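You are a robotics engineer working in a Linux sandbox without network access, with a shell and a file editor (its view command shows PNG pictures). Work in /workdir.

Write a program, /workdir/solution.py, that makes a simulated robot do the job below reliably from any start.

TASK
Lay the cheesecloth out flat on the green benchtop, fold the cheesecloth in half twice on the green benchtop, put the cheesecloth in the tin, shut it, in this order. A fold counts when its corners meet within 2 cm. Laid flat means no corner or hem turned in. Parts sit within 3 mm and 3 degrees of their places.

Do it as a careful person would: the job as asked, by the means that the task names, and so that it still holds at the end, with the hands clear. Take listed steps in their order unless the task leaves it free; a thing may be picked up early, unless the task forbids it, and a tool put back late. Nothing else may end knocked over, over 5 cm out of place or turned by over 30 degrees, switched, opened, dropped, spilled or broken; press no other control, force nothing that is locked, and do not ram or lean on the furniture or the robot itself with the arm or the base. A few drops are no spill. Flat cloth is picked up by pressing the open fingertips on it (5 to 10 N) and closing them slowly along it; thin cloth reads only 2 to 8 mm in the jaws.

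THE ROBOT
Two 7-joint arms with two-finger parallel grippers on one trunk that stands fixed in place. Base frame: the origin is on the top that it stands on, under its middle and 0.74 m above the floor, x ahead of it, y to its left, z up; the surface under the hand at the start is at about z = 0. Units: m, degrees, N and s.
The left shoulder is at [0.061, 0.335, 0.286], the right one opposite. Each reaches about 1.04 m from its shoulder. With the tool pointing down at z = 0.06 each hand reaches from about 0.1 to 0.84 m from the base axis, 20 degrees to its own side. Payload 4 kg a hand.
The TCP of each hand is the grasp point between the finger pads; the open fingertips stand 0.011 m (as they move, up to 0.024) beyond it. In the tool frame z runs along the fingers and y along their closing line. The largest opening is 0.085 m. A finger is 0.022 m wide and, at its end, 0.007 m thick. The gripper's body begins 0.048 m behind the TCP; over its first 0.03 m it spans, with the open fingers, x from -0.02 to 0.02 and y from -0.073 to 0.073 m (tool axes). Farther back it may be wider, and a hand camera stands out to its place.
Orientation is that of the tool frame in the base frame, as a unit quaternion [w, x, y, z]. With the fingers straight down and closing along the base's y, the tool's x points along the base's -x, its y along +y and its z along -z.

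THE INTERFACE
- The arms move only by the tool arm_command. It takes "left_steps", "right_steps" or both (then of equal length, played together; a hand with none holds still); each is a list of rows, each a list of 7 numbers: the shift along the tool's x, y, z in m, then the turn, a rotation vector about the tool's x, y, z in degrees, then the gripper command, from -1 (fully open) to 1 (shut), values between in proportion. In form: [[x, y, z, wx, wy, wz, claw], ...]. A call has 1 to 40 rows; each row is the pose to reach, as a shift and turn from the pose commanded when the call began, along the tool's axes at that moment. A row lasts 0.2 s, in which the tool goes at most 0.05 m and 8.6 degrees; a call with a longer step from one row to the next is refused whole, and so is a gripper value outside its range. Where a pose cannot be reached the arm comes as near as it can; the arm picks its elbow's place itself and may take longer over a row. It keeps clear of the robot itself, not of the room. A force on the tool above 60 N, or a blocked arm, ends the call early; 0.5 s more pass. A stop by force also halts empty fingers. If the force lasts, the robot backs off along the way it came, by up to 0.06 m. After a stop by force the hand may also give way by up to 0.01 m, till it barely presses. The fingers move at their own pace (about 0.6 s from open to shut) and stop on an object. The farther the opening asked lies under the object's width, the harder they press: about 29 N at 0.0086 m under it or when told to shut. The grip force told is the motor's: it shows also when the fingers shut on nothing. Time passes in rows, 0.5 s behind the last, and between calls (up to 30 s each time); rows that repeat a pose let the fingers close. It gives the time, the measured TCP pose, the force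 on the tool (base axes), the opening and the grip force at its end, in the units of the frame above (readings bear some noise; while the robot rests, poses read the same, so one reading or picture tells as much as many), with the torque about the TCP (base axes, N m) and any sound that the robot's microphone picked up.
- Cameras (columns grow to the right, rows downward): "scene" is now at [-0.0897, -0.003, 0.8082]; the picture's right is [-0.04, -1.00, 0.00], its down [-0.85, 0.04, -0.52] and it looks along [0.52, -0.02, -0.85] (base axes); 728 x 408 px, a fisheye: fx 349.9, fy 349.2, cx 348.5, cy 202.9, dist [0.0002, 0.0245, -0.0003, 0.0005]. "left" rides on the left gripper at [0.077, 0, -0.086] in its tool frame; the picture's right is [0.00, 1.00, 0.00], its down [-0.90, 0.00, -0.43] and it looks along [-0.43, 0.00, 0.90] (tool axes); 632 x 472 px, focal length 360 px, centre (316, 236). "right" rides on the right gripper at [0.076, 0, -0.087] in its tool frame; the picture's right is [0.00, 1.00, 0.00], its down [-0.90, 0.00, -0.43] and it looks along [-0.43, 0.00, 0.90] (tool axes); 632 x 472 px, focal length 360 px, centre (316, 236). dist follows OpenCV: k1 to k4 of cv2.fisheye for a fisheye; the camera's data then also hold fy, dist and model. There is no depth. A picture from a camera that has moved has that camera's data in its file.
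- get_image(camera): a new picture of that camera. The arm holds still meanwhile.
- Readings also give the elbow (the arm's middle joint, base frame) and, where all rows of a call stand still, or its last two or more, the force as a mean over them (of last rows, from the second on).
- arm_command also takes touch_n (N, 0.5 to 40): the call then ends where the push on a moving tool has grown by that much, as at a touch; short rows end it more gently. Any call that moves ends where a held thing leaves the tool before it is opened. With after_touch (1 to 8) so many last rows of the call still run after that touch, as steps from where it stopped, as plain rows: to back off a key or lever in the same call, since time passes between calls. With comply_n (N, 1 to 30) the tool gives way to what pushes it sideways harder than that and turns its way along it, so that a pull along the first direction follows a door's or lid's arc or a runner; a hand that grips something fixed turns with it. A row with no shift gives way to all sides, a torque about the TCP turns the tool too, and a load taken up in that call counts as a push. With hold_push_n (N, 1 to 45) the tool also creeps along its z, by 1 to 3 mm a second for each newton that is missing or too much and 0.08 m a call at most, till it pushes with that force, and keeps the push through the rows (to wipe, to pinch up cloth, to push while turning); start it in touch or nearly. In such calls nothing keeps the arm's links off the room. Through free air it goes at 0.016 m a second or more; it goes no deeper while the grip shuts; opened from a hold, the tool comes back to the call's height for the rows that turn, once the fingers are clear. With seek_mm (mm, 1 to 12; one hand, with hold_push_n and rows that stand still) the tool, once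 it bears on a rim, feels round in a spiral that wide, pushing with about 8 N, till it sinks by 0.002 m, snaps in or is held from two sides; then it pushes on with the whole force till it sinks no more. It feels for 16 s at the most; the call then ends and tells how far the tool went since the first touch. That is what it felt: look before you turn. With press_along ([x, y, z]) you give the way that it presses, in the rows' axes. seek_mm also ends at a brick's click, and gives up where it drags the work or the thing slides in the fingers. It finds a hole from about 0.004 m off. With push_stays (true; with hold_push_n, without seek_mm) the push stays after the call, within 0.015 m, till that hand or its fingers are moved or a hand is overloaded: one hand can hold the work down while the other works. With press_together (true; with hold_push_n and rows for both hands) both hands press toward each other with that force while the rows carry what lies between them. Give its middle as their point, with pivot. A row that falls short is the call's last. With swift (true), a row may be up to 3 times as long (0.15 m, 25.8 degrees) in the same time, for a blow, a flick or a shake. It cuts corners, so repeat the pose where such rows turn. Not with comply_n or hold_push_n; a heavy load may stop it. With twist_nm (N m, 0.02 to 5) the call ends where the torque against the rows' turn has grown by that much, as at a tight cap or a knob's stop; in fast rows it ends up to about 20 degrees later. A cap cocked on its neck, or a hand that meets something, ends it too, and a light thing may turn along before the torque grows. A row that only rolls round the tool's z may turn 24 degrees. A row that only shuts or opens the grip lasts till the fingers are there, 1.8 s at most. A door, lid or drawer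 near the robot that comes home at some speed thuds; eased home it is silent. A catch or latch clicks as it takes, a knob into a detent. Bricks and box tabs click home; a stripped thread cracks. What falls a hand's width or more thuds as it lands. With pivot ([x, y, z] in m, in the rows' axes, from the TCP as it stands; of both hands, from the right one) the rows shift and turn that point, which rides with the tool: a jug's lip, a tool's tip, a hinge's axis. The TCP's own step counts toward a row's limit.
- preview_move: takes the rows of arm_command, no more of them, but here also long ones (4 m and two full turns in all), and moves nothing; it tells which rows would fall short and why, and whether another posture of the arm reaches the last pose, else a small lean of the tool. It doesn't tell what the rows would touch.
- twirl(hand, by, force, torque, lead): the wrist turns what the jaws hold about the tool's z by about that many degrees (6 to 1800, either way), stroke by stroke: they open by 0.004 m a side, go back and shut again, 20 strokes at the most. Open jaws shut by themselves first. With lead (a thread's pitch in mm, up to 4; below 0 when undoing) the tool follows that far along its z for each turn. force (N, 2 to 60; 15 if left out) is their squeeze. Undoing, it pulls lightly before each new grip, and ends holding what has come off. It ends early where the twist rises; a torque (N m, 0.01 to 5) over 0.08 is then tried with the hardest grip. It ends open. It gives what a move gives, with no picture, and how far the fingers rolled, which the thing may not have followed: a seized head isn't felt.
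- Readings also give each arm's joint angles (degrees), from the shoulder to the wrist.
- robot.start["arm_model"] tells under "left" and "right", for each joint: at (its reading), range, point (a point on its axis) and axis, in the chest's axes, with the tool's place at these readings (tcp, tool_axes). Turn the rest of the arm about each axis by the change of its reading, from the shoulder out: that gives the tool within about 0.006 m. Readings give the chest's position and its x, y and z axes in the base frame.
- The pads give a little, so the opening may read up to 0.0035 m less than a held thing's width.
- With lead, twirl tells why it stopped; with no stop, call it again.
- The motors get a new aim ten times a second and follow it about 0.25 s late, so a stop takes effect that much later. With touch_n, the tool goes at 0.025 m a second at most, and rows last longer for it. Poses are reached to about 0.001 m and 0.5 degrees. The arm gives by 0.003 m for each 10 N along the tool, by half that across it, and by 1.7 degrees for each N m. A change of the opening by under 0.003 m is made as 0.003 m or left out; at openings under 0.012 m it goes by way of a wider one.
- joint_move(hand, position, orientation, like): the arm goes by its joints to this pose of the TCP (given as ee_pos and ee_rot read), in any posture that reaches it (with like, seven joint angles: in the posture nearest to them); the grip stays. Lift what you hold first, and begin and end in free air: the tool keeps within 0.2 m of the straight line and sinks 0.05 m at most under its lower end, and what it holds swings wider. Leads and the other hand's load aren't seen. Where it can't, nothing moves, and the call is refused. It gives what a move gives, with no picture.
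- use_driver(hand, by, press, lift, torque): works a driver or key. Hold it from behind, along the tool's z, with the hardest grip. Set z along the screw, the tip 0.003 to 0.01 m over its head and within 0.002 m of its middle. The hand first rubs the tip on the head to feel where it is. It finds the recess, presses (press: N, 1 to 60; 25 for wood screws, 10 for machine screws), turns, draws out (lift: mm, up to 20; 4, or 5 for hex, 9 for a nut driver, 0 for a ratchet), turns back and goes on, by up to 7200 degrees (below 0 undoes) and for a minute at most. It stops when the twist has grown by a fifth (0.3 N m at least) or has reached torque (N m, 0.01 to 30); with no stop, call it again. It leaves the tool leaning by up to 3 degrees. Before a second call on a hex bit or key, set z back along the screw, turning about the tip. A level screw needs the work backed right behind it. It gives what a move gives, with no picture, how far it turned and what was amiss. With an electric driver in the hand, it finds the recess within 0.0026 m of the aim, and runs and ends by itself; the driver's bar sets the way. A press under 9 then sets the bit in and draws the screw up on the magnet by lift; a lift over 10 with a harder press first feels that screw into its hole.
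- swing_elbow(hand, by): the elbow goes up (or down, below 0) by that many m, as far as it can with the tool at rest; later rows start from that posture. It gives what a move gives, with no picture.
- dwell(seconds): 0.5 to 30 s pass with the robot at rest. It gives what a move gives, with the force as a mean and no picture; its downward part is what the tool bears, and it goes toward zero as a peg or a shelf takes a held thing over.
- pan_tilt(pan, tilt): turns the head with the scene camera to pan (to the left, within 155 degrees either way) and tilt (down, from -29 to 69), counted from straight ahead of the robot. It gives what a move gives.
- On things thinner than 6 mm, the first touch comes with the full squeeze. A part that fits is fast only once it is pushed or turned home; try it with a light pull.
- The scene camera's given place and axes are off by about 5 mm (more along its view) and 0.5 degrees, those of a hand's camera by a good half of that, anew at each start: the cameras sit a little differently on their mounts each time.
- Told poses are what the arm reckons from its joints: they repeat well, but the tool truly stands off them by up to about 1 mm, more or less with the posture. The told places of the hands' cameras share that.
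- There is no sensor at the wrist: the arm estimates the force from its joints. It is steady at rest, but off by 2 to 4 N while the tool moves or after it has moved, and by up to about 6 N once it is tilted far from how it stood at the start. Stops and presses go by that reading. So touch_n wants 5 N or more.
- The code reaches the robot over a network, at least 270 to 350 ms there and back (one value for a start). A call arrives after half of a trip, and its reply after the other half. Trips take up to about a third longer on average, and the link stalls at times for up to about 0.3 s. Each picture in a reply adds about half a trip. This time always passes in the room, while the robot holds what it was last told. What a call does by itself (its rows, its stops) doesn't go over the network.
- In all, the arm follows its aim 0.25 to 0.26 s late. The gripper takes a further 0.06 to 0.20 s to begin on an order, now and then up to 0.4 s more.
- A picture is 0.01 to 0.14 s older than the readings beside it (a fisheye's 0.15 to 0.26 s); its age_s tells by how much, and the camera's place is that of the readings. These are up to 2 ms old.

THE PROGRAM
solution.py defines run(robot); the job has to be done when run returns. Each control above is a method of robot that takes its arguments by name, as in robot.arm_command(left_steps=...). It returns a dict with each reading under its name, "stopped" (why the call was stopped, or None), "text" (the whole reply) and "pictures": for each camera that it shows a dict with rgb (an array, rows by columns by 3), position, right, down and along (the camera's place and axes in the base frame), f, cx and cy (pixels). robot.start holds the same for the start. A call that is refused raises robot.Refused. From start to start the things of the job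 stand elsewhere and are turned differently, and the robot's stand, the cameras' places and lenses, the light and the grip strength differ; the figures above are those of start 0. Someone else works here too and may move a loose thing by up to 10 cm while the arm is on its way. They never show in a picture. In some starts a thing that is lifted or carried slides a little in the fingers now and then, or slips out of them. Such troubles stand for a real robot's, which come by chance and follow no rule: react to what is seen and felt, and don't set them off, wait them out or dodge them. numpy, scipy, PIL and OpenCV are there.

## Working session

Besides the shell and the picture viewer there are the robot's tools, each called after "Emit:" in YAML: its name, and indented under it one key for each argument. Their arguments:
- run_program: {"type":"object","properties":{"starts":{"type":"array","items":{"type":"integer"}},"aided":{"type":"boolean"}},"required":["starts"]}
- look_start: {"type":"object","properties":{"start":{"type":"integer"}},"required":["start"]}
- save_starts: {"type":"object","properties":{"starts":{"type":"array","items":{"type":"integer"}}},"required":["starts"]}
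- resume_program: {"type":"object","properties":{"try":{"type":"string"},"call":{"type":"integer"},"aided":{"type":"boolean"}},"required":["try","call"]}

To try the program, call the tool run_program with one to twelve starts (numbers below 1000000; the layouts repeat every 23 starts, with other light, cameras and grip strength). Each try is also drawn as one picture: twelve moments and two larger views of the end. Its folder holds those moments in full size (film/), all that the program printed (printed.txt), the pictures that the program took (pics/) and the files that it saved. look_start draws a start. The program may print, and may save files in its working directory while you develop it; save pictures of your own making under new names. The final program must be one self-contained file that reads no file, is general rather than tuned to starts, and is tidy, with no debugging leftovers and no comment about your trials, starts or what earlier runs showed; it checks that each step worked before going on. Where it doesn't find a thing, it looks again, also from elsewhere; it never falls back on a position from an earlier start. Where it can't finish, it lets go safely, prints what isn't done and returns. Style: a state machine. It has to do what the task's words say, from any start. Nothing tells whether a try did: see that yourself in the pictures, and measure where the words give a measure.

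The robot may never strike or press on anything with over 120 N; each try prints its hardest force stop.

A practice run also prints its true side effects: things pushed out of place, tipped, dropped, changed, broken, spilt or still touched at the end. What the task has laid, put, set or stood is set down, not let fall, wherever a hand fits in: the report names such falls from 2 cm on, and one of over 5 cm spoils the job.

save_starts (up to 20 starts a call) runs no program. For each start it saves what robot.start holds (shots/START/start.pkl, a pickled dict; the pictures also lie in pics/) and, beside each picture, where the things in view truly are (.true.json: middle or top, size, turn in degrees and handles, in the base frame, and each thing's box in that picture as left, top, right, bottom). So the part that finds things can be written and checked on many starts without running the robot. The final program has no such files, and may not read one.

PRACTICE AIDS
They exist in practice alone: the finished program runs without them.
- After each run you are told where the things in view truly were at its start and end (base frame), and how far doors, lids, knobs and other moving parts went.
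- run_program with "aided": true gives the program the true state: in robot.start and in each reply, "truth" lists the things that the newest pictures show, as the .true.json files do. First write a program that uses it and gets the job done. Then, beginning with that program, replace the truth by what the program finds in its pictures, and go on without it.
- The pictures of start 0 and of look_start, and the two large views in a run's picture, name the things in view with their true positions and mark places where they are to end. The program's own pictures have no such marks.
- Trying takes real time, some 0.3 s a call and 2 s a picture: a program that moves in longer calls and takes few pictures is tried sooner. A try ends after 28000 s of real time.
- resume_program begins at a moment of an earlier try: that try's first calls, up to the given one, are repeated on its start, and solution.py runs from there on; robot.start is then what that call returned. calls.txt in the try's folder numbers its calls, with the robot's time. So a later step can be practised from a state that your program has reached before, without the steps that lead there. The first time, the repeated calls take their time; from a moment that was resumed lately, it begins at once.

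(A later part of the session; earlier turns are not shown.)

```bash
cd /workdir; cat /tmp/variant77.py; echo ------; cat dev/variant.py; echo -----; cat dev/9_dev.py; cat dev/build.sh
```

```text
_k = claim("b77")
def plough(job, hand, p, dh=0.0021, rows=6, push=9, cap=7):
    arms = job.arms; way = direction(p.inward)
    draw_cloth(job.cloth, "cloth", [(hand, p)]); say("  PINCH", [(hand, _r(p.anchor), round(p.inward), round(p.pose.yaw), _r(p.pose.lean, 0), round(p.cost, 2), False)])
    tilt = lambda gap: min(cap, math.degrees(math.asin(dh / (gap + 0.007))))
    base = np.array(p.pose.lean); pose = p.pose.but(lean=base - tilt(p.pose.gap) * way)
    job.approach({hand: pose})
    arms.move(Leg({hand: pose.but(z=0.02)}, 0.025), Leg({hand: pose.but(z=0.003 - retreat(pose.gap) + 0.0002 * length(base))}, 0.008))
    arms.send([arms.all([hand])] * 4, hold_push_n=push)
    z0 = arms.pose[hand].z; xy0 = arms.pose[hand].xy; path = []
    for share in (*np.linspace(0, 1, rows + 1)[1:], 1.0):
        gap = pose.gap * (1 - share)
        path.append({hand: pose.but(xy=xy0 + (p.anchor - pose.xy) * share, gap=gap, lean=base - tilt(gap) * way, z=z0 + (0.6 if dh else 0.3) * (retreat(pose.gap) - retreat(gap)))})
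    arms.send(path, hold_push_n=push)
    return pose, base
def peek(job, hand, p):
    job.eyes.view(hand); say("  OPENING %.1f" % (1000 * job.arms.opening(hand)))
    say("  PEEK", SPY.n, hand, json.dumps(dict(anchor=_r(p.anchor, 4), inward=p.inward, gap=p.pose.gap, opening=job.arms.opening(hand), folds=len(job.folds))), json.dumps(cloth_truth()))
_n2 = [0]
def fold_again(job):
    global HEM_MARGIN
    arms = job.arms; mode = ("lean", "under")[(_k + _n2[0]) % 2]
    say("STATE fold_again t=%.1f" % SPY.t); say("  VARY", {"tag": mode})
    bite = 0.045; SECOND.bite, SECOND.tilt, SECOND.short, SECOND.aside, SECOND.height, SECOND.shares = bite, 0, bite - 0.003, 0.004, 0.1, (0.47,)
    HEM_MARGIN = 0.009; loose = job.folds[0]
    options = []
    for side, (a, b) in enumerate(sides(job.corners)):
        if length(b - a) > 0.26: continue
        u = leftward(unit(b - a)); share = 0.47 if (a - b) @ loose > 0 else 0.53
        c, d = job.corners[(side + 3) % 4], job.corners[(side + 2) % 4]
        edge, far = a + share * (b - a), c + share * (d - c)
        for hand in HANDS:
            for p in pinches_at(hand, edge + bite * u, heading(u), bite, tilt=0):
                if p.cost > 0.8 or not fingers_fit(p, job.eyes): continue
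                at = lambda xy, z, lean=0: Pose(xy, z, p.pose.yaw, 0.0, lean * u)
                if mode == "lean":
                    goal = far + 0.004 * loose - (bite - 0.003) * u
                    for flip in (40, 30, 20):
                        path = [eased(hand, q) for q in (at(p.anchor + 0.2 * (goal - p.anchor), 0.065, flip * 0.2), at(p.anchor + 0.5 * (goal - p.anchor), 0.11, flip * 0.5), at(p.anchor + 0.8 * (goal - p.anchor), 0.06, flip), at(goal - 0.008 * u, 0.028, flip), at(goal, 0.017, flip))]
                        options.append((total([p.cost, max(c for c, _ in path)]) + (40 - flip) / 30, hand, p, [q for _, q in path], u, flip))
                else:
                    end = (edge + far) / 2 - 0.06 * u; drop = CLOTH - bite
                    path = [eased(hand, at(end + s * u, z)) for s, z in ((0.02, 0.17), (0.06, 0.28), (0.0, drop + 0.035), (-0.1, drop + 0.04), (-0.095, drop + 0.016), (0.04, drop - 0.034), (0.195, 0.125), (0.15, 0.118), (bite, 0.011))]
                    options.append((total([p.cost, max(c for c, _ in path)]), hand, p, [q for _, q in path], u, 0))
    cost, hand, p, path, u, flip = min(options, key=lambda o: o[0]); say("  PLAN", cost, flip)
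    pose, base = plough(job, hand, p); HEM_MARGIN = 0.006
    low = arms.pose[hand].but(lean=base)
    arms.move(Leg({hand: low.shifted(0.005 * u, z=0.02)}, 0.01), Leg({hand: low.shifted(0.02 * u, z=0.045)}, 0.012)); peek(job, hand, p)
    if not 0.0041 < arms.opening(hand) < 0.009:
        arms.move(Leg({hand: low.but(z=0.007)}, 0.015), Leg({hand: pose.but(z=0.005, lean=base)}, rows=4), {hand: pose.but(z=0.05, lean=base)})
        say("PRINT missed %.1f" % 0); job.ironings = 0
        return job.inspect
    _n2[0] += 1
    if mode == "lean":
        job.carry(*(Leg({hand: q}, 0.02) for q in path[:-1]), Leg({hand: path[-1]}, 0.007, rows=3))
        say("  HELD", json.dumps(cloth_truth()))
        up = eased(hand, path[-1].but(lean=(0.0, 0.0), gap=0.036))[1]
        half = between(path[-1], up, 0.4).but(gap=0.026, z=0.021)
        swept = up.shifted(bite * u, z=0.011)
        arms.move(Leg({hand: half}, rows=2), Leg({hand: up.but(z=0.012)}), Leg({hand: swept}, 0.008), {hand: swept.but(z=0.04)})
        across, centre = u, path[-1].xy - 0.045 * u
    else:
        job.carry(*(Leg({hand: q}, 0.025) for q in path[:-1]), Leg({hand: path[-2]}, rows=2))
        job.eyes.view(hand); say("  TURN", SPY.n, _r(path[-1].xy - bite * u), json.dumps(cloth_truth()))
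        c = np.array(cloth_truth()["own_corners"]); free = c[np.argsort(c[:, 2])[:2], :2].mean(axis=0)
        goal = path[-1].but(xy=free - 0.47 * CLOTH / 2 * loose + (bite - 0.004) * u)
        job.carry(Leg({hand: between(path[-2], goal, 0.6).but(z=0.06)}, 0.02), Leg({hand: between(path[-2], goal, 0.95).but(z=0.022)}, 0.02), Leg({hand: goal}, 0.007))
        say("  HELD", json.dumps(cloth_truth()))
        opened = goal.shifted(-0.025 * u, gap=0.05, z=0.009)
        arms.move(Leg({hand: opened}, rows=4), {hand: opened.but(z=0.05)})
        across, centre = -u, goal.xy + 0.045 * u
    job.folds.append(across); job.expected, job.ironings = (centre, heading(across)), 2
    return job.inspect
Job.fold_again = fold_again
def stow(job):
    arms, eyes = job.arms, job.eyes; d = 0.024
    say("STATE stow t=%.1f" % SPY.t)
    corner = max(job.corners, key=lambda q: q @ sum(job.folds)); inward = unit(job.corners.mean(axis=0) - corner); half = CLOTH / 2 / math.sqrt(2); options = []
    flip = (0, 30)[(_k // 2) % 2]; say("  VARY", {"tag": "sq%d" % flip})
    steps = ((0.01 - half, 0.30, 1), (0.01 - half, 0.24, 1), (0.05 - half, 0.17, 1), (0.0, 0.095, .7), (half - d - 0.015, 0.03, .2), (half - d, 0.009, 0))
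    for hand, k in itertools.product(HANDS, range(4)):
        way = direction(eyes.tin.yaw + 45 + 90 * k); turn = wrap(heading(-way) - heading(inward))
        for p in pinches_at(hand, corner + d * inward, heading(inward) + 90, WIDE - HEM_MARGIN, top_only=True):
            if p.cost < 1 and fingers_fit(p, eyes) and length(eyes.tin.centre - SHOULDER[hand][:2]) < 0.75:
                path = [eased(hand, Pose(eyes.tin.centre + ahead * way, z, p.pose.yaw + turn, 0.0, -way * flip * f)) for ahead, z, f in steps]
                options.append((total([p.cost, max(c for c, _ in path)]) + abs(turn) / 1000, hand, p, [q for _, q in path], way))
    cost, hand, p, path, way = min(options, key=lambda o: o[0]); say("  PLAN", cost)
    pose, base = plough(job, hand, p, dh=0, rows=8, push=10)
    held = arms.pose[hand].but(lean=base)
    arms.move(Leg({hand: held.shifted(0.005 * inward, z=0.02)}, 0.01), Leg({hand: held.shifted(0.02 * inward, z=0.045)}, 0.012)); peek(job, hand, p)
    job.carry(Leg({hand: eased(hand, held.shifted(0.05 * inward, z=0.15, lean=inward * flip * 0.7))[1]}, 0.02), Leg({hand: eased(hand, held.shifted(0.12 * inward, z=path[0].z, lean=inward * flip))[1]}, 0.02),
              Leg({hand: path[0]}, 0.025, arc=True), Leg({hand: path[0]}, rows=3))
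    job.carry(*(Leg({hand: q}, 0.015) for q in path[1:]))
    job.release([hand], 0 * way, 0 * way, 0.07)
    return job.check_tin
Job.stow = stow
def brush(job): return job.stow
Job.brush = brush
Job.bring_lid = Job.take_out
stop_at(real=1200)
------
_k = 2
def plough(job, hand, p, dh=0.0021, rows=6, push=9, cap=7):
    arms = job.arms; way = direction(p.inward)
    draw_cloth(job.cloth, "cloth", [(hand, p)]); say("  PINCH", [(hand, _r(p.anchor), round(p.inward), round(p.pose.yaw), _r(p.pose.lean, 0), round(p.cost, 2), False)])
    tilt = lambda gap: min(cap, math.degrees(math.asin(dh / (gap + 0.007))))
    base = np.array(p.pose.lean); pose = p.pose.but(lean=base - tilt(p.pose.gap) * way)
    job.approach({hand: pose})
    arms.move(Leg({hand: pose.but(z=0.02)}, 0.025), Leg({hand: pose.but(z=0.003 - retreat(pose.gap) + 0.0002 * length(base))}, 0.008))
    arms.send([arms.all([hand])] * 4, hold_push_n=push)
    z0 = arms.pose[hand].z; xy0 = arms.pose[hand].xy; path = []
    for share in (*np.linspace(0, 1, rows + 1)[1:], 1.0):
        gap = pose.gap * (1 - share)
        path.append({hand: pose.but(xy=xy0 + (p.anchor - pose.xy) * share, gap=gap, lean=base - tilt(gap) * way, z=z0 + (0.6 if dh else 0.3) * (retreat(pose.gap) - retreat(gap)))})
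    arms.send(path, hold_push_n=push)
    return pose, base
def peek(job, hand, p):
    job.eyes.view(hand); say("  OPENING %.1f" % (1000 * job.arms.opening(hand)))
    say("  PEEK", SPY.n, hand, json.dumps(dict(anchor=_r(p.anchor, 4), inward=p.inward, gap=p.pose.gap, opening=job.arms.opening(hand), folds=len(job.folds))), json.dumps(cloth_truth()))
def stow(job):
    arms, eyes = job.arms, job.eyes; d = 0.024
    say("STATE stow t=%.1f" % SPY.t)
    corner = max(job.corners, key=lambda q: q @ sum(job.folds)); inward = unit(job.corners.mean(axis=0) - corner); half = CLOTH / 2 / math.sqrt(2); options = []
    flip = (0, 30)[(_k // 2) % 2]; say("  VARY", {"tag": "sq%d" % flip})
    steps = ((0.01 - half, 0.30, 1), (0.01 - half, 0.24, 1), (0.05 - half, 0.17, 1), (0.0, 0.095, .7), (half - d - 0.015, 0.03, .2), (half - d, 0.009, 0))
    for hand, k in itertools.product(HANDS, range(4)):
        way = direction(eyes.tin.yaw + 45 + 90 * k); turn = wrap(heading(-way) - heading(inward))
        for p in pinches_at(hand, corner + d * inward, heading(inward) + 90, WIDE - HEM_MARGIN, top_only=True):
            if p.cost < 1 and fingers_fit(p, eyes) and length(eyes.tin.centre - SHOULDER[hand][:2]) < 0.75:
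                path = [eased(hand, Pose(eyes.tin.centre + ahead * way, z, p.pose.yaw + turn, 0.0, -way * flip * f)) for ahead, z, f in steps]
                options.append((total([p.cost, max(c for c, _ in path)]) + abs(turn) / 1000, hand, p, [q for _, q in path], way))
    cost, hand, p, path, way = min(options, key=lambda o: o[0]); say("  PLAN", cost)
    pose, base = plough(job, hand, p, dh=0, rows=8, push=10)
    held = arms.pose[hand].but(lean=base)
    arms.move(Leg({hand: held.shifted(0.005 * inward, z=0.02)}, 0.01), Leg({hand: held.shifted(0.02 * inward, z=0.045)}, 0.012)); peek(job, hand, p)
    job.carry(Leg({hand: eased(hand, held.shifted(0.05 * inward, z=0.15, lean=inward * flip * 0.7))[1]}, 0.02), Leg({hand: eased(hand, held.shifted(0.12 * inward, z=path[0].z, lean=inward * flip))[1]}, 0.02),
              Leg({hand: path[0]}, 0.025, arc=True), Leg({hand: path[0]}, rows=3))
    job.carry(*(Leg({hand: q}, 0.015) for q in path[1:]))
    job.release([hand], 0 * way, 0 * way, 0.07)
    return job.check_tin
Job.stow = stow

def tidy(job):
    arms, eyes = job.arms, job.eyes; d = 0.024
    corner = max(job.corners, key=lambda q: q @ sum(job.folds)); inward = unit(job.corners.mean(axis=0) - corner)
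    _, hand, p = min(((p.cost + length(corner - SHOULDER[h][:2]), h, p) for h in HANDS for p in pinches_at(h, corner + d * inward, heading(inward) + 90, WIDE - HEM_MARGIN, top_only=True) if fingers_fit(p, eyes)), key=lambda o: o[0])
    pose, base = plough(job, hand, p, dh=0, rows=8, push=10); peek(job, hand, p)
    low = arms.pose[hand]
    arms.move(Leg({hand: low.but(gap=0.07, z=0.002)}, rows=4), {hand: low.but(gap=0.07, z=0.05)})
def experiment(robot):
    run = {0: "075_start9", 1: "075_start1"}[claim("r78") % 2]
    job = setup(robot, run)
    job.folds = [pickle.load(open(f, "rb"))["folds"] for f in sorted(__import__("glob").glob("/workdir/runs/%s/c*.pkl" % run)) if len(pickle.load(open(f, "rb"))["folds"]) == 2][0]
    job.expected = job.arms.pose["left"].xy, 0.0
    job.eyes.boxes_moved = lambda v: False
    def look():
        job.cloth = job.look_at_cloth(); job.corners = job.cloth.corners(); job.expected = job.cloth.centre, 0.0
    look(); tidy(job); look(); job.stow(); job.check_tin()
-----


# ================================================================ development only
import os, time, traceback, json, pickle
_log = open("log.txt", "w")
def say(*a): print(*a, file=_log, flush=True)
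def _r(a, n=3): return np.round(np.asarray(a, float), n).tolist()
def claim(name):
    for i in range(1000):
        try: os.mkdir('/tmp/claim_%s_%d' % (name, i)); return i
        except FileExistsError: pass
class Spy:
    def __init__(s, robot): s.r = robot; s.start = robot.start; s.Refused = robot.Refused; s.truth = {}; s.t = 0; s.n = 0; s.keep(robot.start)
    def keep(s, r):
        s.t = r.get("t", s.t)
        for a in r.get("truth", []) or []: s.truth[a["name"]] = a
    def __getattr__(s, name):
        def call(**k):
            try: r = getattr(s.r, name)(**k)
            except s.Refused as e: say("    REFUSED", name, k.get("hand"), e); raise
            s.keep(r); s.n += 1
            if name == "arm_command":
                hs = [h for h in HANDS if h + "_steps" in k]
                say("    #%d t=%.1f rows=%d" % (s.n, r["t"], len(k[hs[0] + "_steps"])), {a: b for a, b in k.items() if "steps" not in a} or "", (r["stopped"] or "")[:70],
                    *[(h[0], _r(r[h + "_ee_pos"]), _r(r[h + "_force"], 0), r[h + "_opening"], [round(r[h + "_joint angles"][q]) for q in (0, 1, 2)]) for h in hs], *[l[:200] for l in r["text"].split("\n") if "out of reach" in l or "short" in l])
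            else: say("    #%d" % s.n, name, {a: _r(b) if isinstance(b, list) else b for a, b in k.items()})
            return r
        return call
def cloth_truth():
    c = SPY.truth.get("cheesecloth")
    return c and {k: c.get(k) for k in ("own_corners", "lies_open", "top_z")}
def wrap_method(cls, name, before=None, after=None):
    old = getattr(cls, name)
    def new(self, *a, **k):
        if before: before(self, *a, **k)
        r = old(self, *a, **k)
        if after: after(self, r, *a, **k)
        return r
    new.__name__ = name; setattr(cls, name, new)
_shots = [0]
def draw_cloth(cloth, tag, marks=()):
    im = np.exp(np.dstack([cloth.seen.light + cloth.seen.not_red - cloth.seen.not_blue, cloth.seen.light + cloth.seen.not_red + 0.27, cloth.seen.light])) * 90
    im = np.ascontiguousarray(np.uint8(np.clip(im * cloth.seen.valid[..., None], 0, 255))); g = cloth.grid
    pt = lambda p: tuple(map(int, g.cells(p)))
    for t in cloth.tips()[:8]: cv2.circle(im, pt(t.xy), int(4 + 8 * max(0, t.merit)), (0, 255, 255), 1)
    c = cloth_truth()
    for p in (c["own_corners"] if c else []): cv2.drawMarker(im, pt(p[:2]), (0, 0, 255), cv2.MARKER_CROSS, 9, 1)
    for h, p in marks:
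        d = direction(p.inward) * p.pose.gap / 2; cv2.line(im, pt(p.pose.xy - d), pt(p.pose.xy + d), (255, 0, 0) if h == "left" else (255, 255, 0), 3)
    im = np.ascontiguousarray(im[::-1, ::-1].transpose(1, 0, 2)); k = (len(im) - 560) // 2
    cv2.imwrite("v%02d_%s.png" % (_shots[0], tag), im[k:-k, k:-k] if k > 0 else im)
def describe(cloth):
    try:
        q = cloth.corners()
        say("  SHAPE area %.4f whole %s sides %s blunt %s wavy %.4f creases %d corners %s" % (cloth.area, cloth.whole, _r([length(b - a) for a, b in sides(q)], 4), _r(cloth.blunting(q)), cloth.waviness(q), len(cloth.creases(0.006)), _r(q)))
    except Exception as e: say("  SHAPE area %.4f" % cloth.area, e)
    say("  TRUE", json.dumps(cloth_truth()))
def after_look(job, cloth):
    _shots[0] += 1
    if cloth:
        describe(cloth); draw_cloth(cloth, "cloth")
        pickle.dump(dict(outline=cloth.outline, truth=cloth_truth(), bench=job.eyes.bench, tin=vars(job.eyes.tin), lid=vars(job.eyes.lid), place=vars(job.place), folds=job.folds,
                         origin=cloth.grid.origin, step=cloth.grid.step, values=np.float16(cloth.seen.values), valid=cloth.seen.valid), open("c%02d.pkl" % _shots[0], "wb"))
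def after_measure(eyes, r, box, is_lid, hand):
    b = r[0]; t = SPY.truth.get("blue tin lid" if is_lid else "tin")
    say("  BOX", "lid" if is_lid else "tin", hand, _r(b.centre, 4), "z %.4f tilt %.2f" % (b.z, b.tilt()), t and ("err", _r((b.centre - t["centre"][:2]) * 1000, 1), round(wrap(b.yaw - t["yaw"], 90), 2), "true", t["centre"], t.get("tilt")))
def after_tin(job, r):
    _shots[0] += 1
    if job.cloth: describe(job.cloth); draw_cloth(job.cloth, "tin")
for _n in Job.VISITS: wrap_method(Job, _n, before=lambda job, _n=_n: say("STATE", _n, "t=%.1f" % SPY.t, "real=%.0f" % (time.time() - T0)))
wrap_method(Job, "look_at_cloth", after=after_look)
wrap_method(Job, "check_tin", after=after_tin)
wrap_method(Job, "pinch", before=lambda job, p, *a: (draw_cloth(job.cloth, "cloth", p.items()), say("  PINCH", [(h, _r(x.anchor), round(x.inward), round(x.pose.yaw), _r(x.pose.lean, 0), round(x.cost, 2), x.top_only) for h, x in p.items()])))
wrap_method(Job, "release", before=lambda job, *a: say("  HELD", json.dumps(cloth_truth())))
wrap_method(Job, "make_room", after=lambda job, r: say("  PLACE", job.place, "bench", _r(job.eyes.bench), "mount", {h: _r(m, 4) for h, m in job.eyes.mount.items()}, "lid", job.eyes.lid, SPY.truth.get("green benchtop")))
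wrap_method(Eyes, "measure", after=after_measure)
_print = print
def print(*a, **k):
    if "file" not in k: say("PRINT", *a)
    else: _print(*a, **k)
def run(robot):
    global SPY, T0
    SPY, T0 = Spy(robot), time.time()
    exec(open("/workdir/dev/variant.py").read(), globals())
    try: globals().get("experiment", lambda r: Job(r).run())(SPY)
    except Exception: say("CRASH", traceback.format_exc())
    say("END t=%.1f real=%.0f" % (SPY.t, time.time() - T0), json.dumps(cloth_truth()), SPY.truth.get("blue tin lid"), SPY.truth.get("tin"))
def setup(robot, run):
    """A job as it stood in that earlier try, from its log."""
    text = open("/workdir/runs/%s/log.txt" % run).read(); line = [l for l in text.split("\n") if "PLACE" in l][-1]
    job = Job(robot); e = job.eyes; array = np.array
    job.place = eval(re.search(r"Workplace\(.*?run_up=[\d.]+\)", line).group(0)); e.bench = np.array(eval(re.search(r"bench (\[\[.*?\]\])", line).group(1)))
    e.mount = {h: np.array(m) for h, m in eval(re.search(r"mount (\{.*?\})", line).group(1)).items()}; e.hand = list(e.mount)[0]
    e.lid = eval(re.search(r"lid (Box\(.*?slope=.*?\)\))", line).group(1))
    t = [a for a in json.load(open("/workdir/shots/%d/pics/000_scene.true.json" % (int(run.split("start")[1]) % 23)))["things"] if a["name"] == "tin"][0]
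    e.tin = Box(np.array(t["centre"][:2]), t["yaw"], TIN, TIN_RIM); job.expected = job.place.centre, job.place.yaw
    return job
def _vary(name, **choices):
    """Before each visit of that state, set these globals to the next of their choices."""
    count = [0]
    def before(job, *a):
        k = _k + count[0]; count[0] += 1; kw = {}
        for key, values in choices.items():
            kw[key] = values[k % len(values)]; k //= len(values)
        flat = {}
        for key, value in kw.items(): flat.update(value if isinstance(value, dict) else {key: value})
        for key, value in flat.items():
            if key in globals(): globals()[key] = value
            else: setattr({"fold_once": FIRST, "fold_again": SECOND, "stow": STOWING}[name], key, value)
        say("  VARY", name, flat)
    wrap_method(Job, name, before=before)
def stop_at(*names, real=900):
    def before(job, *a, _n=None):
        if _n in names or time.time() - T0 > real: raise Stuck("enough")
    for n in Job.VISITS: wrap_method(Job, n, before=lambda job, _n=n: before(job, _n=_n))
wrap_method(Job, "pat", after=lambda job, *a: say("  PATTED", json.dumps(cloth_truth())))
wrap_method(Job, "release", after=lambda job, *a: say("  RELEASED", json.dumps(cloth_truth())))
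wrap_method(Job, "pinch", after=lambda job, r, p, *a: say("  OPENING", *["%.1f" % (1000 * job.arms.opening(h)) for h in p]))
def extra_view(job):
    """A second picture from over the closed side, for the checks."""
    if job.folds and job.cloth and job.cloth.area < 0.075:
        first = SPY.n
        with suppress(Setback):
            job.eyes.look_down(job.cloth.centre - 0.11 * unit(sum(job.folds)), 0.40, heading(job.folds[-1]) + (0 if len(job.folds) == 1 else 45), 180.0)
            say("  PAIR", first, SPY.n, json.dumps([_r(f) for f in job.folds]), json.dumps(cloth_truth()))
#!/bin/bash
cd /workdir; if [ "$1" = final ]; then cat src/[1-4]_*.py > solution.py; else cat src/[1-4]_*.py dev/9_dev.py > solution.py; fi; python3 -m py_compile solution.py && wc -l solution.py
```

```bash
cd /workdir; cat dev/tr.py dev/fd.py dev/f2.py dev/pick.py dev/pk.py; ls runs | tail -30; df -h /workdir | tail -1
```

```text
import sys,glob,re,json,numpy as np
# tr.py RUN [starts]: trace of the corner errors through folds, pats and stow
def C(l):
    t=json.JSONDecoder().raw_decode(l[l.index('{'):])[0]; return np.array(t['own_corners'])*1000, t['lies_open']
def show(l):
    c,o=C(l); sp=max(np.linalg.norm(a-b) for a in c for b in c)
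    if sp<110: 
        m=c.mean(0); m[2]=0; return 'K%d/%d%s'%(sp,max(np.linalg.norm((a-b)[:2]) for a in c for b in c),str(np.round(c-m).astype(int).tolist()).replace(' ','') if FULL else '')
    ps=min((((0,1),(2,3)),((0,3),(1,2))),key=lambda ps:sum(np.linalg.norm(c[a]-c[b]) for a,b in ps))
    if max(np.linalg.norm(c[a]-c[b]) for a,b in ps)<100: return 'p'+','.join('%d'%np.linalg.norm(c[a]-c[b]) for a,b in ps)
    return '%d%%'%(o*100)
FULL='-f' in sys.argv; sel=[a for a in sys.argv[2:] if a!='-f']
for d in sorted(glob.glob('/workdir/runs/%s_*'%sys.argv[1]), key=lambda s:int(s.split('start')[-1])):
    if sel and d.split('start')[-1] not in sel: continue
    out=[]; st=''; L=open(d+'/log.txt').read().split('\n')
    for i,l in enumerate(L):
        if l.startswith('STATE'):
            n=l.split()[1]
            if n!='inspect': st=n; out+=[] if n in('survey','make_room') else [{'spread':'s','fold_once':'\n    F1','fold_again':'F2','check_tin':'tin'}.get(n,n)]
        elif l.startswith('  VARY'): out.append('{'+re.search(r"'tag': '(\w+)'",l).group(1)+'}' if "'tag'" in l else '')
        elif l.startswith('  TRUE') and 'null' not in l:
            m=re.search(r'creases (\d+)',L[i-1]); out.append('['+show(l)+(' c'+m.group(1) if m and st not in('spread','make_room','unfold') else '')+']')
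        elif l.startswith(('  HELD','  RELEASED')) and st in('stow',): out.append(l[2].lower()+':'+show(l))
        elif l.startswith('  PATTED'): out.append(show(l))
        elif l.startswith('  OPENING') and st in('fold_once','fold_again','stow'): out.append('o'+','.join(l.split()[1:]))
        elif l.startswith('PRINT') and 'enough' not in l: out.append('<'+l[6:].strip()[:60].replace('the fingers closed on nothing','empty').replace('the load slipped out of the fingers','slip')+'>')
        elif l.startswith('CRASH'): out.append('CRASH '+' '.join(L[i+1:i+14])[-400:])
        elif l.startswith('END'): out.append(l.split()[1]+' END '+show(l))
    print(d.split('start')[-1]+':',' '.join(out))
import sys,glob,re,json,numpy as np
# fd.py RUN...: per fold and hand: error of the carried corners (ahead, outward, z) held / released, and how far the lower corners slid
def C(l): return np.array(json.JSONDecoder().raw_decode(l[l.index('{'):])[0]['own_corners'])*1000
for d in sorted(sum([glob.glob('/workdir/runs/%s_*'%r) for r in sys.argv[1:]],[]), key=lambda s:(s.split('_start')[0],int(s.split('start')[-1]))):
    L=open(d+'/log.txt').read().split('\n')
    for i,l in enumerate(L):
        if l.startswith('STATE fold_'):
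            j=next((k for k in range(i+1,len(L)) if L[k].startswith('STATE')),len(L)); blk=L[i:j]
            P=[x for x in blk if 'PINCH' in x]; H=[x for x in blk if x.startswith('  HELD')]; R=[x for x in blk if x.startswith('  RELEASED')]
            if not(P and H and R): continue
            b=C([x for x in L[:i] if x.startswith(('  TRUE','  PATTED'))][-1]); h=C(H[0]); r=C(R[0]); P=eval(P[0][7:]); hp=[k for k,x in enumerate(blk) if 'hold_push_n' in x]
            op=[float(v)/1000 for v in [x for x in blk if 'OPENING' in x][0].split()[1:]]; out=[]; V=[re.search(r"'tag': '(\w+)'",x).group(1) for x in L[i-1:i+2] if 'VARY' in x]
            T=[x for x in L[j:j+14] if x.startswith('  TRUE')]; r=C(T[0]) if T else r
            u=np.array([np.cos(np.radians(P[0][2])),np.sin(np.radians(P[0][2]))]); mid=np.mean([p[1] for p in P],axis=0)*1000
            for p,o in zip(P,op):
                a=np.array(p[1])*1000; v=np.array([-u[1],u[0]]); v*=np.sign(v@(a-mid)) if len(P)>1 else np.sign(v@(b[:,:2].mean(0)-a)); s='%s l%d o%.1f'%(p[0][0],np.dot(p[4],v),1000*float(o))
                near=[k for k in range(4) if np.linalg.norm(b[k,:2]-a)<130]; tg=[k for k in range(4) if np.linalg.norm(b[k,:2]-a-300*u)<140]
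                if near and tg:
                    f=lambda e:'%d,%d'%(e[:2]@u,e[:2]@v)
                    s+=' slid(%s)'%f(r[tg].mean(0)-b[tg].mean(0))
                    for k in sorted(near,key=lambda k:b[k,2]): s+=' [was %s z%d held %s z%d -> %s z%d]'%(f(b[k]-np.append(a,0)),b[k,2],f(h[k]-b[tg].mean(0)),h[k,2],f(r[k]-r[tg].mean(0)),r[k,2])
                out.append(s)
            print(d.split('/')[-1].replace('start',''),l.split()[1][5:],P[0][2],*V,' | '.join(out))
import sys,glob,re,json,numpy as np
# f2.py RUN...: second folds: slide of the lower corners at each moment, the carried corners (ahead, toward the closed edge, z)
def C(l): return np.array(json.JSONDecoder().raw_decode(l[l.index('{"own'):])[0]['own_corners'])*1000
rows=[]
for d in sorted(sum([glob.glob('/workdir/runs/%s_*'%r) for r in sys.argv[1:]],[]), key=lambda s:(s.split('_start')[0],int(s.split('start')[-1]))):
    L=open(d+'/log.txt').read().split('\n')
    for i,l in enumerate(L):
        if l.startswith('STATE fold_again'):
            j=next((k for k in range(i+1,len(L)) if L[k].startswith('STATE')),len(L)); blk=L[i:j]
            P=[x for x in blk if 'PINCH' in x]; H=[x for x in blk if x.startswith('  HELD')]; K=[x for x in blk if x.startswith('  PEEK')]
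            T=[x for x in L[j:j+14] if x.startswith('  TRUE')]; S=[x for x in L[j:j+14] if x.startswith('  SHAPE')]
            V=[re.search(r"'tag': '(\w+)'",x).group(1) for x in L[i-1:i+2] if 'VARY' in x]
            if not(P and H and T): rows.append((V,d.split('/')[-1].replace('start',''),[x for x in blk if 'PRINT' in x])); continue
            b=C([x for x in L[:i] if x.startswith('  TRUE')][-1]); h=C(H[0]); r=C(T[0]); p=eval(P[0][7:])[0]
            u=np.array([np.cos(np.radians(p[2])),np.sin(np.radians(p[2]))]); a=np.array(p[1])*1000; v=np.array([-u[1],u[0]]); v*=np.sign(v@(a-b[:,:2].mean(0)))
            o=np.argsort(b[:,:2]@u); near=sorted(o[:2],key=lambda k:b[k,2]); tg=list(o[2:]); f=lambda e:'%d,%d'%(e[:2]@u,e[:2]@v)
            s='%s o%s slid %s'%(p[0][0],[x for x in blk if 'OPENING' in x][-1].split()[1],'/'.join('%d'%((c[tg].mean(0)-b[tg].mean(0))[:2]@u) for c in ([C(K[0])] if K else [])+[h,r]))
            s+=' held '+' '.join('%s,z%d'%(f(h[k]-h[tg].mean(0)),h[k,2]) for k in near)+' -> '+' '.join('%s,z%d'%(f(r[k]-r[tg].mean(0)),r[k,2]) for k in near)
            D=r[:,None]-r[None]; s+=' K%d/%d'%(np.linalg.norm(D,axis=2).max(),np.linalg.norm(D[...,:2],axis=2).max())
            m=re.search(r'creases (\d+)',S[0]); s+=' c'+(m.group(1) if m else '?')
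            rows.append((V,d.split('/')[-1].replace('start',''),s))
for V,n,s in sorted(rows,key=lambda r:r[0]): print(*V,n,s)
import sys, cv2, numpy as np, glob, re
# pick.py RUN state cell ncols offsets(comma) [crop] : pictures after that state
run, kind, W, N = sys.argv[1], sys.argv[2], int(sys.argv[3]), int(sys.argv[4]); offs=[int(x) for x in sys.argv[5].split(',')]; crop=int(sys.argv[6]) if len(sys.argv)>6 else 0
cells=[]
for d in sorted(glob.glob('/workdir/runs/%s_*'%run), key=lambda s:int(s.split('start')[-1])):
    n=0
    for l in open(d+'/log.txt'):
        if l.startswith('  TRUE'): n+=1
        if l.startswith('STATE '+kind):
            fs=sorted(glob.glob(d+'/v*.png'))
            for o in offs:
                im=np.zeros((W,W,3),np.uint8)
                if 0<=n-1+o<len(fs):
                    im=cv2.imread(fs[n-1+o]); k=(len(im)-crop)//2 if crop else 0
                    im=cv2.resize(im[k:len(im)-k,k:len(im)-k] if k>0 else im,(W,W),interpolation=cv2.INTER_AREA)
                    cv2.putText(im,d.split('start')[-1]+':'+fs[n-1+o].split('/')[-1][1:3],(3,14),0,0.45,(0,255,255),1)
                cells.append(im)
cells+=[np.zeros((W,W,3),np.uint8)]*(-len(cells)%N)
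cv2.imwrite('/tmp/m.png',np.vstack([np.hstack(cells[k:k+N]) for k in range(0,len(cells),N)]))
import sys,glob,json,cv2,numpy as np
sys.path.insert(0,'/workdir/dev'); from pics import picmap
rows=[]
for d in sorted(glob.glob('/workdir/runs/%s_*'%sys.argv[1])):
    m=picmap(d); spot=None
    for l in open(d+'/log.txt'):
        if l.startswith('  SPOT'): spot=l.split()[1]
        if 'trouble' in l or 'CRASH' in l: print(d,l)
        if l.startswith('  PEEK'):
            n=int(l.split()[1]); i=json.JSONDecoder().raw_decode(l[l.index('{'):])[0]
            rows.append(((i['dh'],i['gap'],i['rows']),d.split('start')[-1],n,spot,i,m.get(n)))
rows.sort(key=lambda r:r[0]); cells=[]
for k,s,n,spot,i,f in rows:
    print('dh%.1f g%.0f r%d'%(k[0]*1000,k[1]*1000,k[2]),'s%s#%d'%(s,n),'spot',spot,'o %.1f>%.1f'%(i['o1']*1000,i['opening']*1000),'z',i['z0'],i['z1'],'f %d %d'%(i['f0'],i['f1']),'tq',i['tq0'],'tilt',i['tilt0'],i['tilt1'],'lean',i['lean'])
    im=cv2.resize(cv2.imread(f)[140:340,206:426],(154,140),interpolation=cv2.INTER_AREA); cv2.putText(im,'%s#%d o%.1f'%(s,n,i['opening']*1000),(2,11),0,0.4,(0,255,255),1); cells.append(im)
N=10; cells+=[np.zeros_like(cells[0])]*(-len(cells)%N)
cv2.imwrite('/tmp/p.png',np.vstack([np.hstack(cells[k:k+N]) for k in range(0,len(cells),N)]))
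075_start4
075_start5
075_start6
075_start8
075_start9
076_start0
076_start1
076_start10
076_start11
076_start13
076_start14
076_start20
076_start4
076_start6
076_start7
076_start8
076_start9
077_start0
077_start1
077_start10
077_start11
077_start13
077_start14
077_start20
077_start4
077_start6
077_start7
077_start8
077_start9
078_start9
/dev/vda        252G  8.6G   73G  11% /
```

```bash
cd /workdir; python3 dev/tr.py 077 | cut -c1-260; for s in 0 1 4 6 7 8 9 10 11 13 14 20; do echo -n "$s: "; grep -B12 -m1 "STATE fold_once" runs/077_start$s/log.txt | grep -E "^    #" | tail -1 | cut -c1-40 | tr '\n' ' '; grep -B12 -m1 "STATE fold_again" runs/077_start$s/log.txt | grep -E "^    #" | tail -1 | cut -c1-40| tr '\n' ' '; grep -m1 -o "Workplace([^)]*)[^)]*)" runs/077_start$s/log.txt; done; head -5 runs/077_start9/calls.txt
```

```text
0: [25%] s [97%] 
    F1 o1.9,1.9 [p15,17 c75] F2 {lean} o4.3 [K25/23 c421] unfold [28%] s [53%] s [78%] s [97%] 
    F1 o1.7,1.9 [p12,8 c0] F2 {under} o10.8 <missed 0.0> [p12,4 c107] F2 {under} o8.9 [p24,55 c1680] unfold [37%] s [47%] s t=566.1 END 53%
1: [27%] s [85%] s [84%] s [87%] s [28%] s [41%] s <spread: empty> [41%] s [32%] s [45%] s <spread: empty> [44%] s [79%] s [95%] iron t=576.6 END 95%
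4: [28%] s [97%] 
    F1 o2.5,1.9 [p28,23 c33] F2 {lean} o4.7 [K51/50 c1556] unfold [28%] s [72%] s [97%] 
    F1 o1.5,1.9 [p16,12 c47] F2 {under} o4.3 [K71/71 c1422] unfold [39%] s [76%] s [96%] 
    F1 o1.5,2.8 [p8,31 c110] F2 {lean} o4.0 <missed 0.0> [p9,30 c107] s t=602.0 END 90%
6: [28%] s [83%] s [97%] iron [97% c0] iron [98% c0] s [51%] s [81%] s [85%] s [99%] iron [99% c11] 
    F1 o2.0,2.4 [p17,13 c0] F2 {lean} o4.1 <missed 0.0> [p16,20 c3] F2 {lean} o3.7 <missed 0.0> [p17,18 c27] iron [p17,16 c0] F2 {lean} o10.9 <missed 0.0> [p16,7 c111] F2 {lean} o3.7 <missed 0.0> [p16,15 c174] iron [p17,14 c0] s t=609.5 END p33,27
7: [27%] s [44%] s [65%] s [49%] s <spread: empty> [50%] s <spread: slip> [41%] s [42%] s <spread: slip> [p87,83] s [28%] s [48%] s [96%] s [97%] 
    F1 o2.4,2.4 t=589.3 END p12,16
8: [28%] s [87%] s [98%] 
    F1 o2.1,2.1 [p7,5 c243] F2 {under} o3.6 <missed 0.0> [p7,20 c376] s [51%] s [86%] s [87%] s [85%] s [87%] s [85%] s [99%] iron t=558.3 END 98%
9: [24%] s [84%] s <spread: slip> [45%] s [45%] s [95%] 
    F1 o2.6,2.3 [p16,17 c0] F2 {lean} o4.0 <missed 0.0> [p17,20 c111] iron [p17,16 c32] F2 {lean} o6.3 [K22/21 c2010] unfold [42%] s [62%] s [96%] 
    F1 o2.6,2.0 [p6,5 c0] F2 {under} o2.3 <missed 0.0> [p6,5 c66] F2 {under} o3.3 <missed 0.0> [p6,3 c86] F2 {under} o4.0 <missed 0.0> t=578.7 END p6,1
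10: [26%] s [86%] s <spread: slip> [34%] s [63%] s [96%] 
    F1 o2.3,2.7 [p17,16 c12] iron [p16,17 c0] F2 {lean} o3.9 <missed 0.0> [p16,25 c0] F2 {lean} o9.0 <missed 0.0> [p16,23 c0] s [87%] s <spread: slip> [36%] s [56%] s <spread: slip> t=561.5 END 42%
11: [24%] s [82%] s [98%] 
    F1 o1.5,2.0 [p6,3 c173] F2 {under} o4.5 [K71/71 c1886] unfold [p18,21] s [p31,81] s [33%] s [42%] s [95%] 
    F1 o2.5,1.5 [p5,24 c322] F2 {lean} o3.2 <missed 0.0> [p5,25 c558] F2 {lean} o3.2 <missed 0.0> t=518.5 END p5,24
13: [27%] s [46%] s [51%] s [73%] s [98%] 
    F1 o1.5,1.5 [p1,2 c0] F2 {under} o4.4 [K86/86 c1096] unfold [55%] s [98%] 
    F1 o2.4,2.4 [p24,22 c0] F2 {lean} o3.6 <missed 0.0> [p24,17 c95] iron [p23,17 c0] F2 {lean} o2.7 <missed 0.0> [p24,18 c0] iron [p29,10 c0] F2 {lean} o4.1 <missed 0.0> [p37,11 c88] iron t=582.1 END p40,11
14: [25%] s [76%] s [97%] 
    F1 o1.9,1.6 [p7,2 c0] F2 {under} o3.2 <missed 0.0> [p10,2 c0] iron [p13,2 c7] F2 {under} o4.0 <missed 0.0> [p13,2 c15] F2 {under} o4.5 [K26/25 c305] unfold <unfold: empty> [K23/23] s <spread: empty> [K24/24] s [K84/84] s [33%] s [61%] s t=563.8 END 95%
20: [26%] s [77%] s [98%] 
    F1 o2.1,2.1 [p4,2 c33] F2 {under} o4.4 [K30/30 c587] unfold [42%] s [78%] s [96%] 
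    F1 o1.6,1.6 [p12,6 c51] F2 {lean} o3.9 <missed 0.0> [p12,9 c26] iron [p12,9 c72] F2 {lean} o4.4 [K22/20 c2266] unfold [39%] s [37%] s t=580.0 END 33%
0:     #46 get_image {'camera': 'left'}     #56 get_image {'camera': 'left'} Workplace(centre=array([ 0.415, -0.08 ]), yaw=0.0, run_up=0.43)
1: Workplace(centre=array([ 0.415, -0.06 ]), yaw=0.0, run_up=0.43)
4:     #47 get_image {'camera': 'left'}     #57 get_image {'camera': 'left'} Workplace(centre=array([ 0.4 , -0.02]), yaw=0.0, run_up=0.43)
6:     #163 get_image {'camera': 'left'}     #173 get_image {'camera': 'left'} Workplace(centre=array([ 0.415, -0.1  ]), yaw=0.0, run_up=0.4)
7:     #206 get_image {'camera': 'left'} Workplace(centre=array([ 0.34, -0.04]), yaw=0.0, run_up=0.4)
8:     #64 get_image {'camera': 'left'}     #74 get_image {'camera': 'left'} Workplace(centre=array([0.34, 0.06]), yaw=-45.0, run_up=0.4)
9:     #96 get_image {'camera': 'left'}     #109 get_image {'camera': 'left'} Workplace(centre=array([ 0.415, -0.08 ]), yaw=0.0, run_up=0.43)
10:     #105 get_image {'camera': 'left'}     #123 get_image {'camera': 'left'} Workplace(centre=array([0.355, 0.06 ]), yaw=-45.0, run_up=0.4)
11:     #63 get_image {'camera': 'left'}     #73 get_image {'camera': 'left'} Workplace(centre=array([0.4 , 0.04]), yaw=0.0, run_up=0.43)
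13:     #98 get_image {'camera': 'right'}     #108 get_image {'camera': 'right'} Workplace(centre=array([0.4, 0.1]), yaw=0.0, run_up=0.37)
14:     #57 get_image {'camera': 'left'}     #70 get_image {'camera': 'left'} Workplace(centre=array([ 0.415, -0.06 ]), yaw=0.0, run_up=0.43)
20:     #60 get_image {'camera': 'left'}     #70 get_image {'camera': 'left'} Workplace(centre=array([ 0.415, -0.06 ]), yaw=0.0, run_up=0.43)
1 6.1 s arm_command
2 12.3 s joint_move
3 15.9 s joint_move
4 17.2 s pan_tilt
5 17.6 s get_image
```

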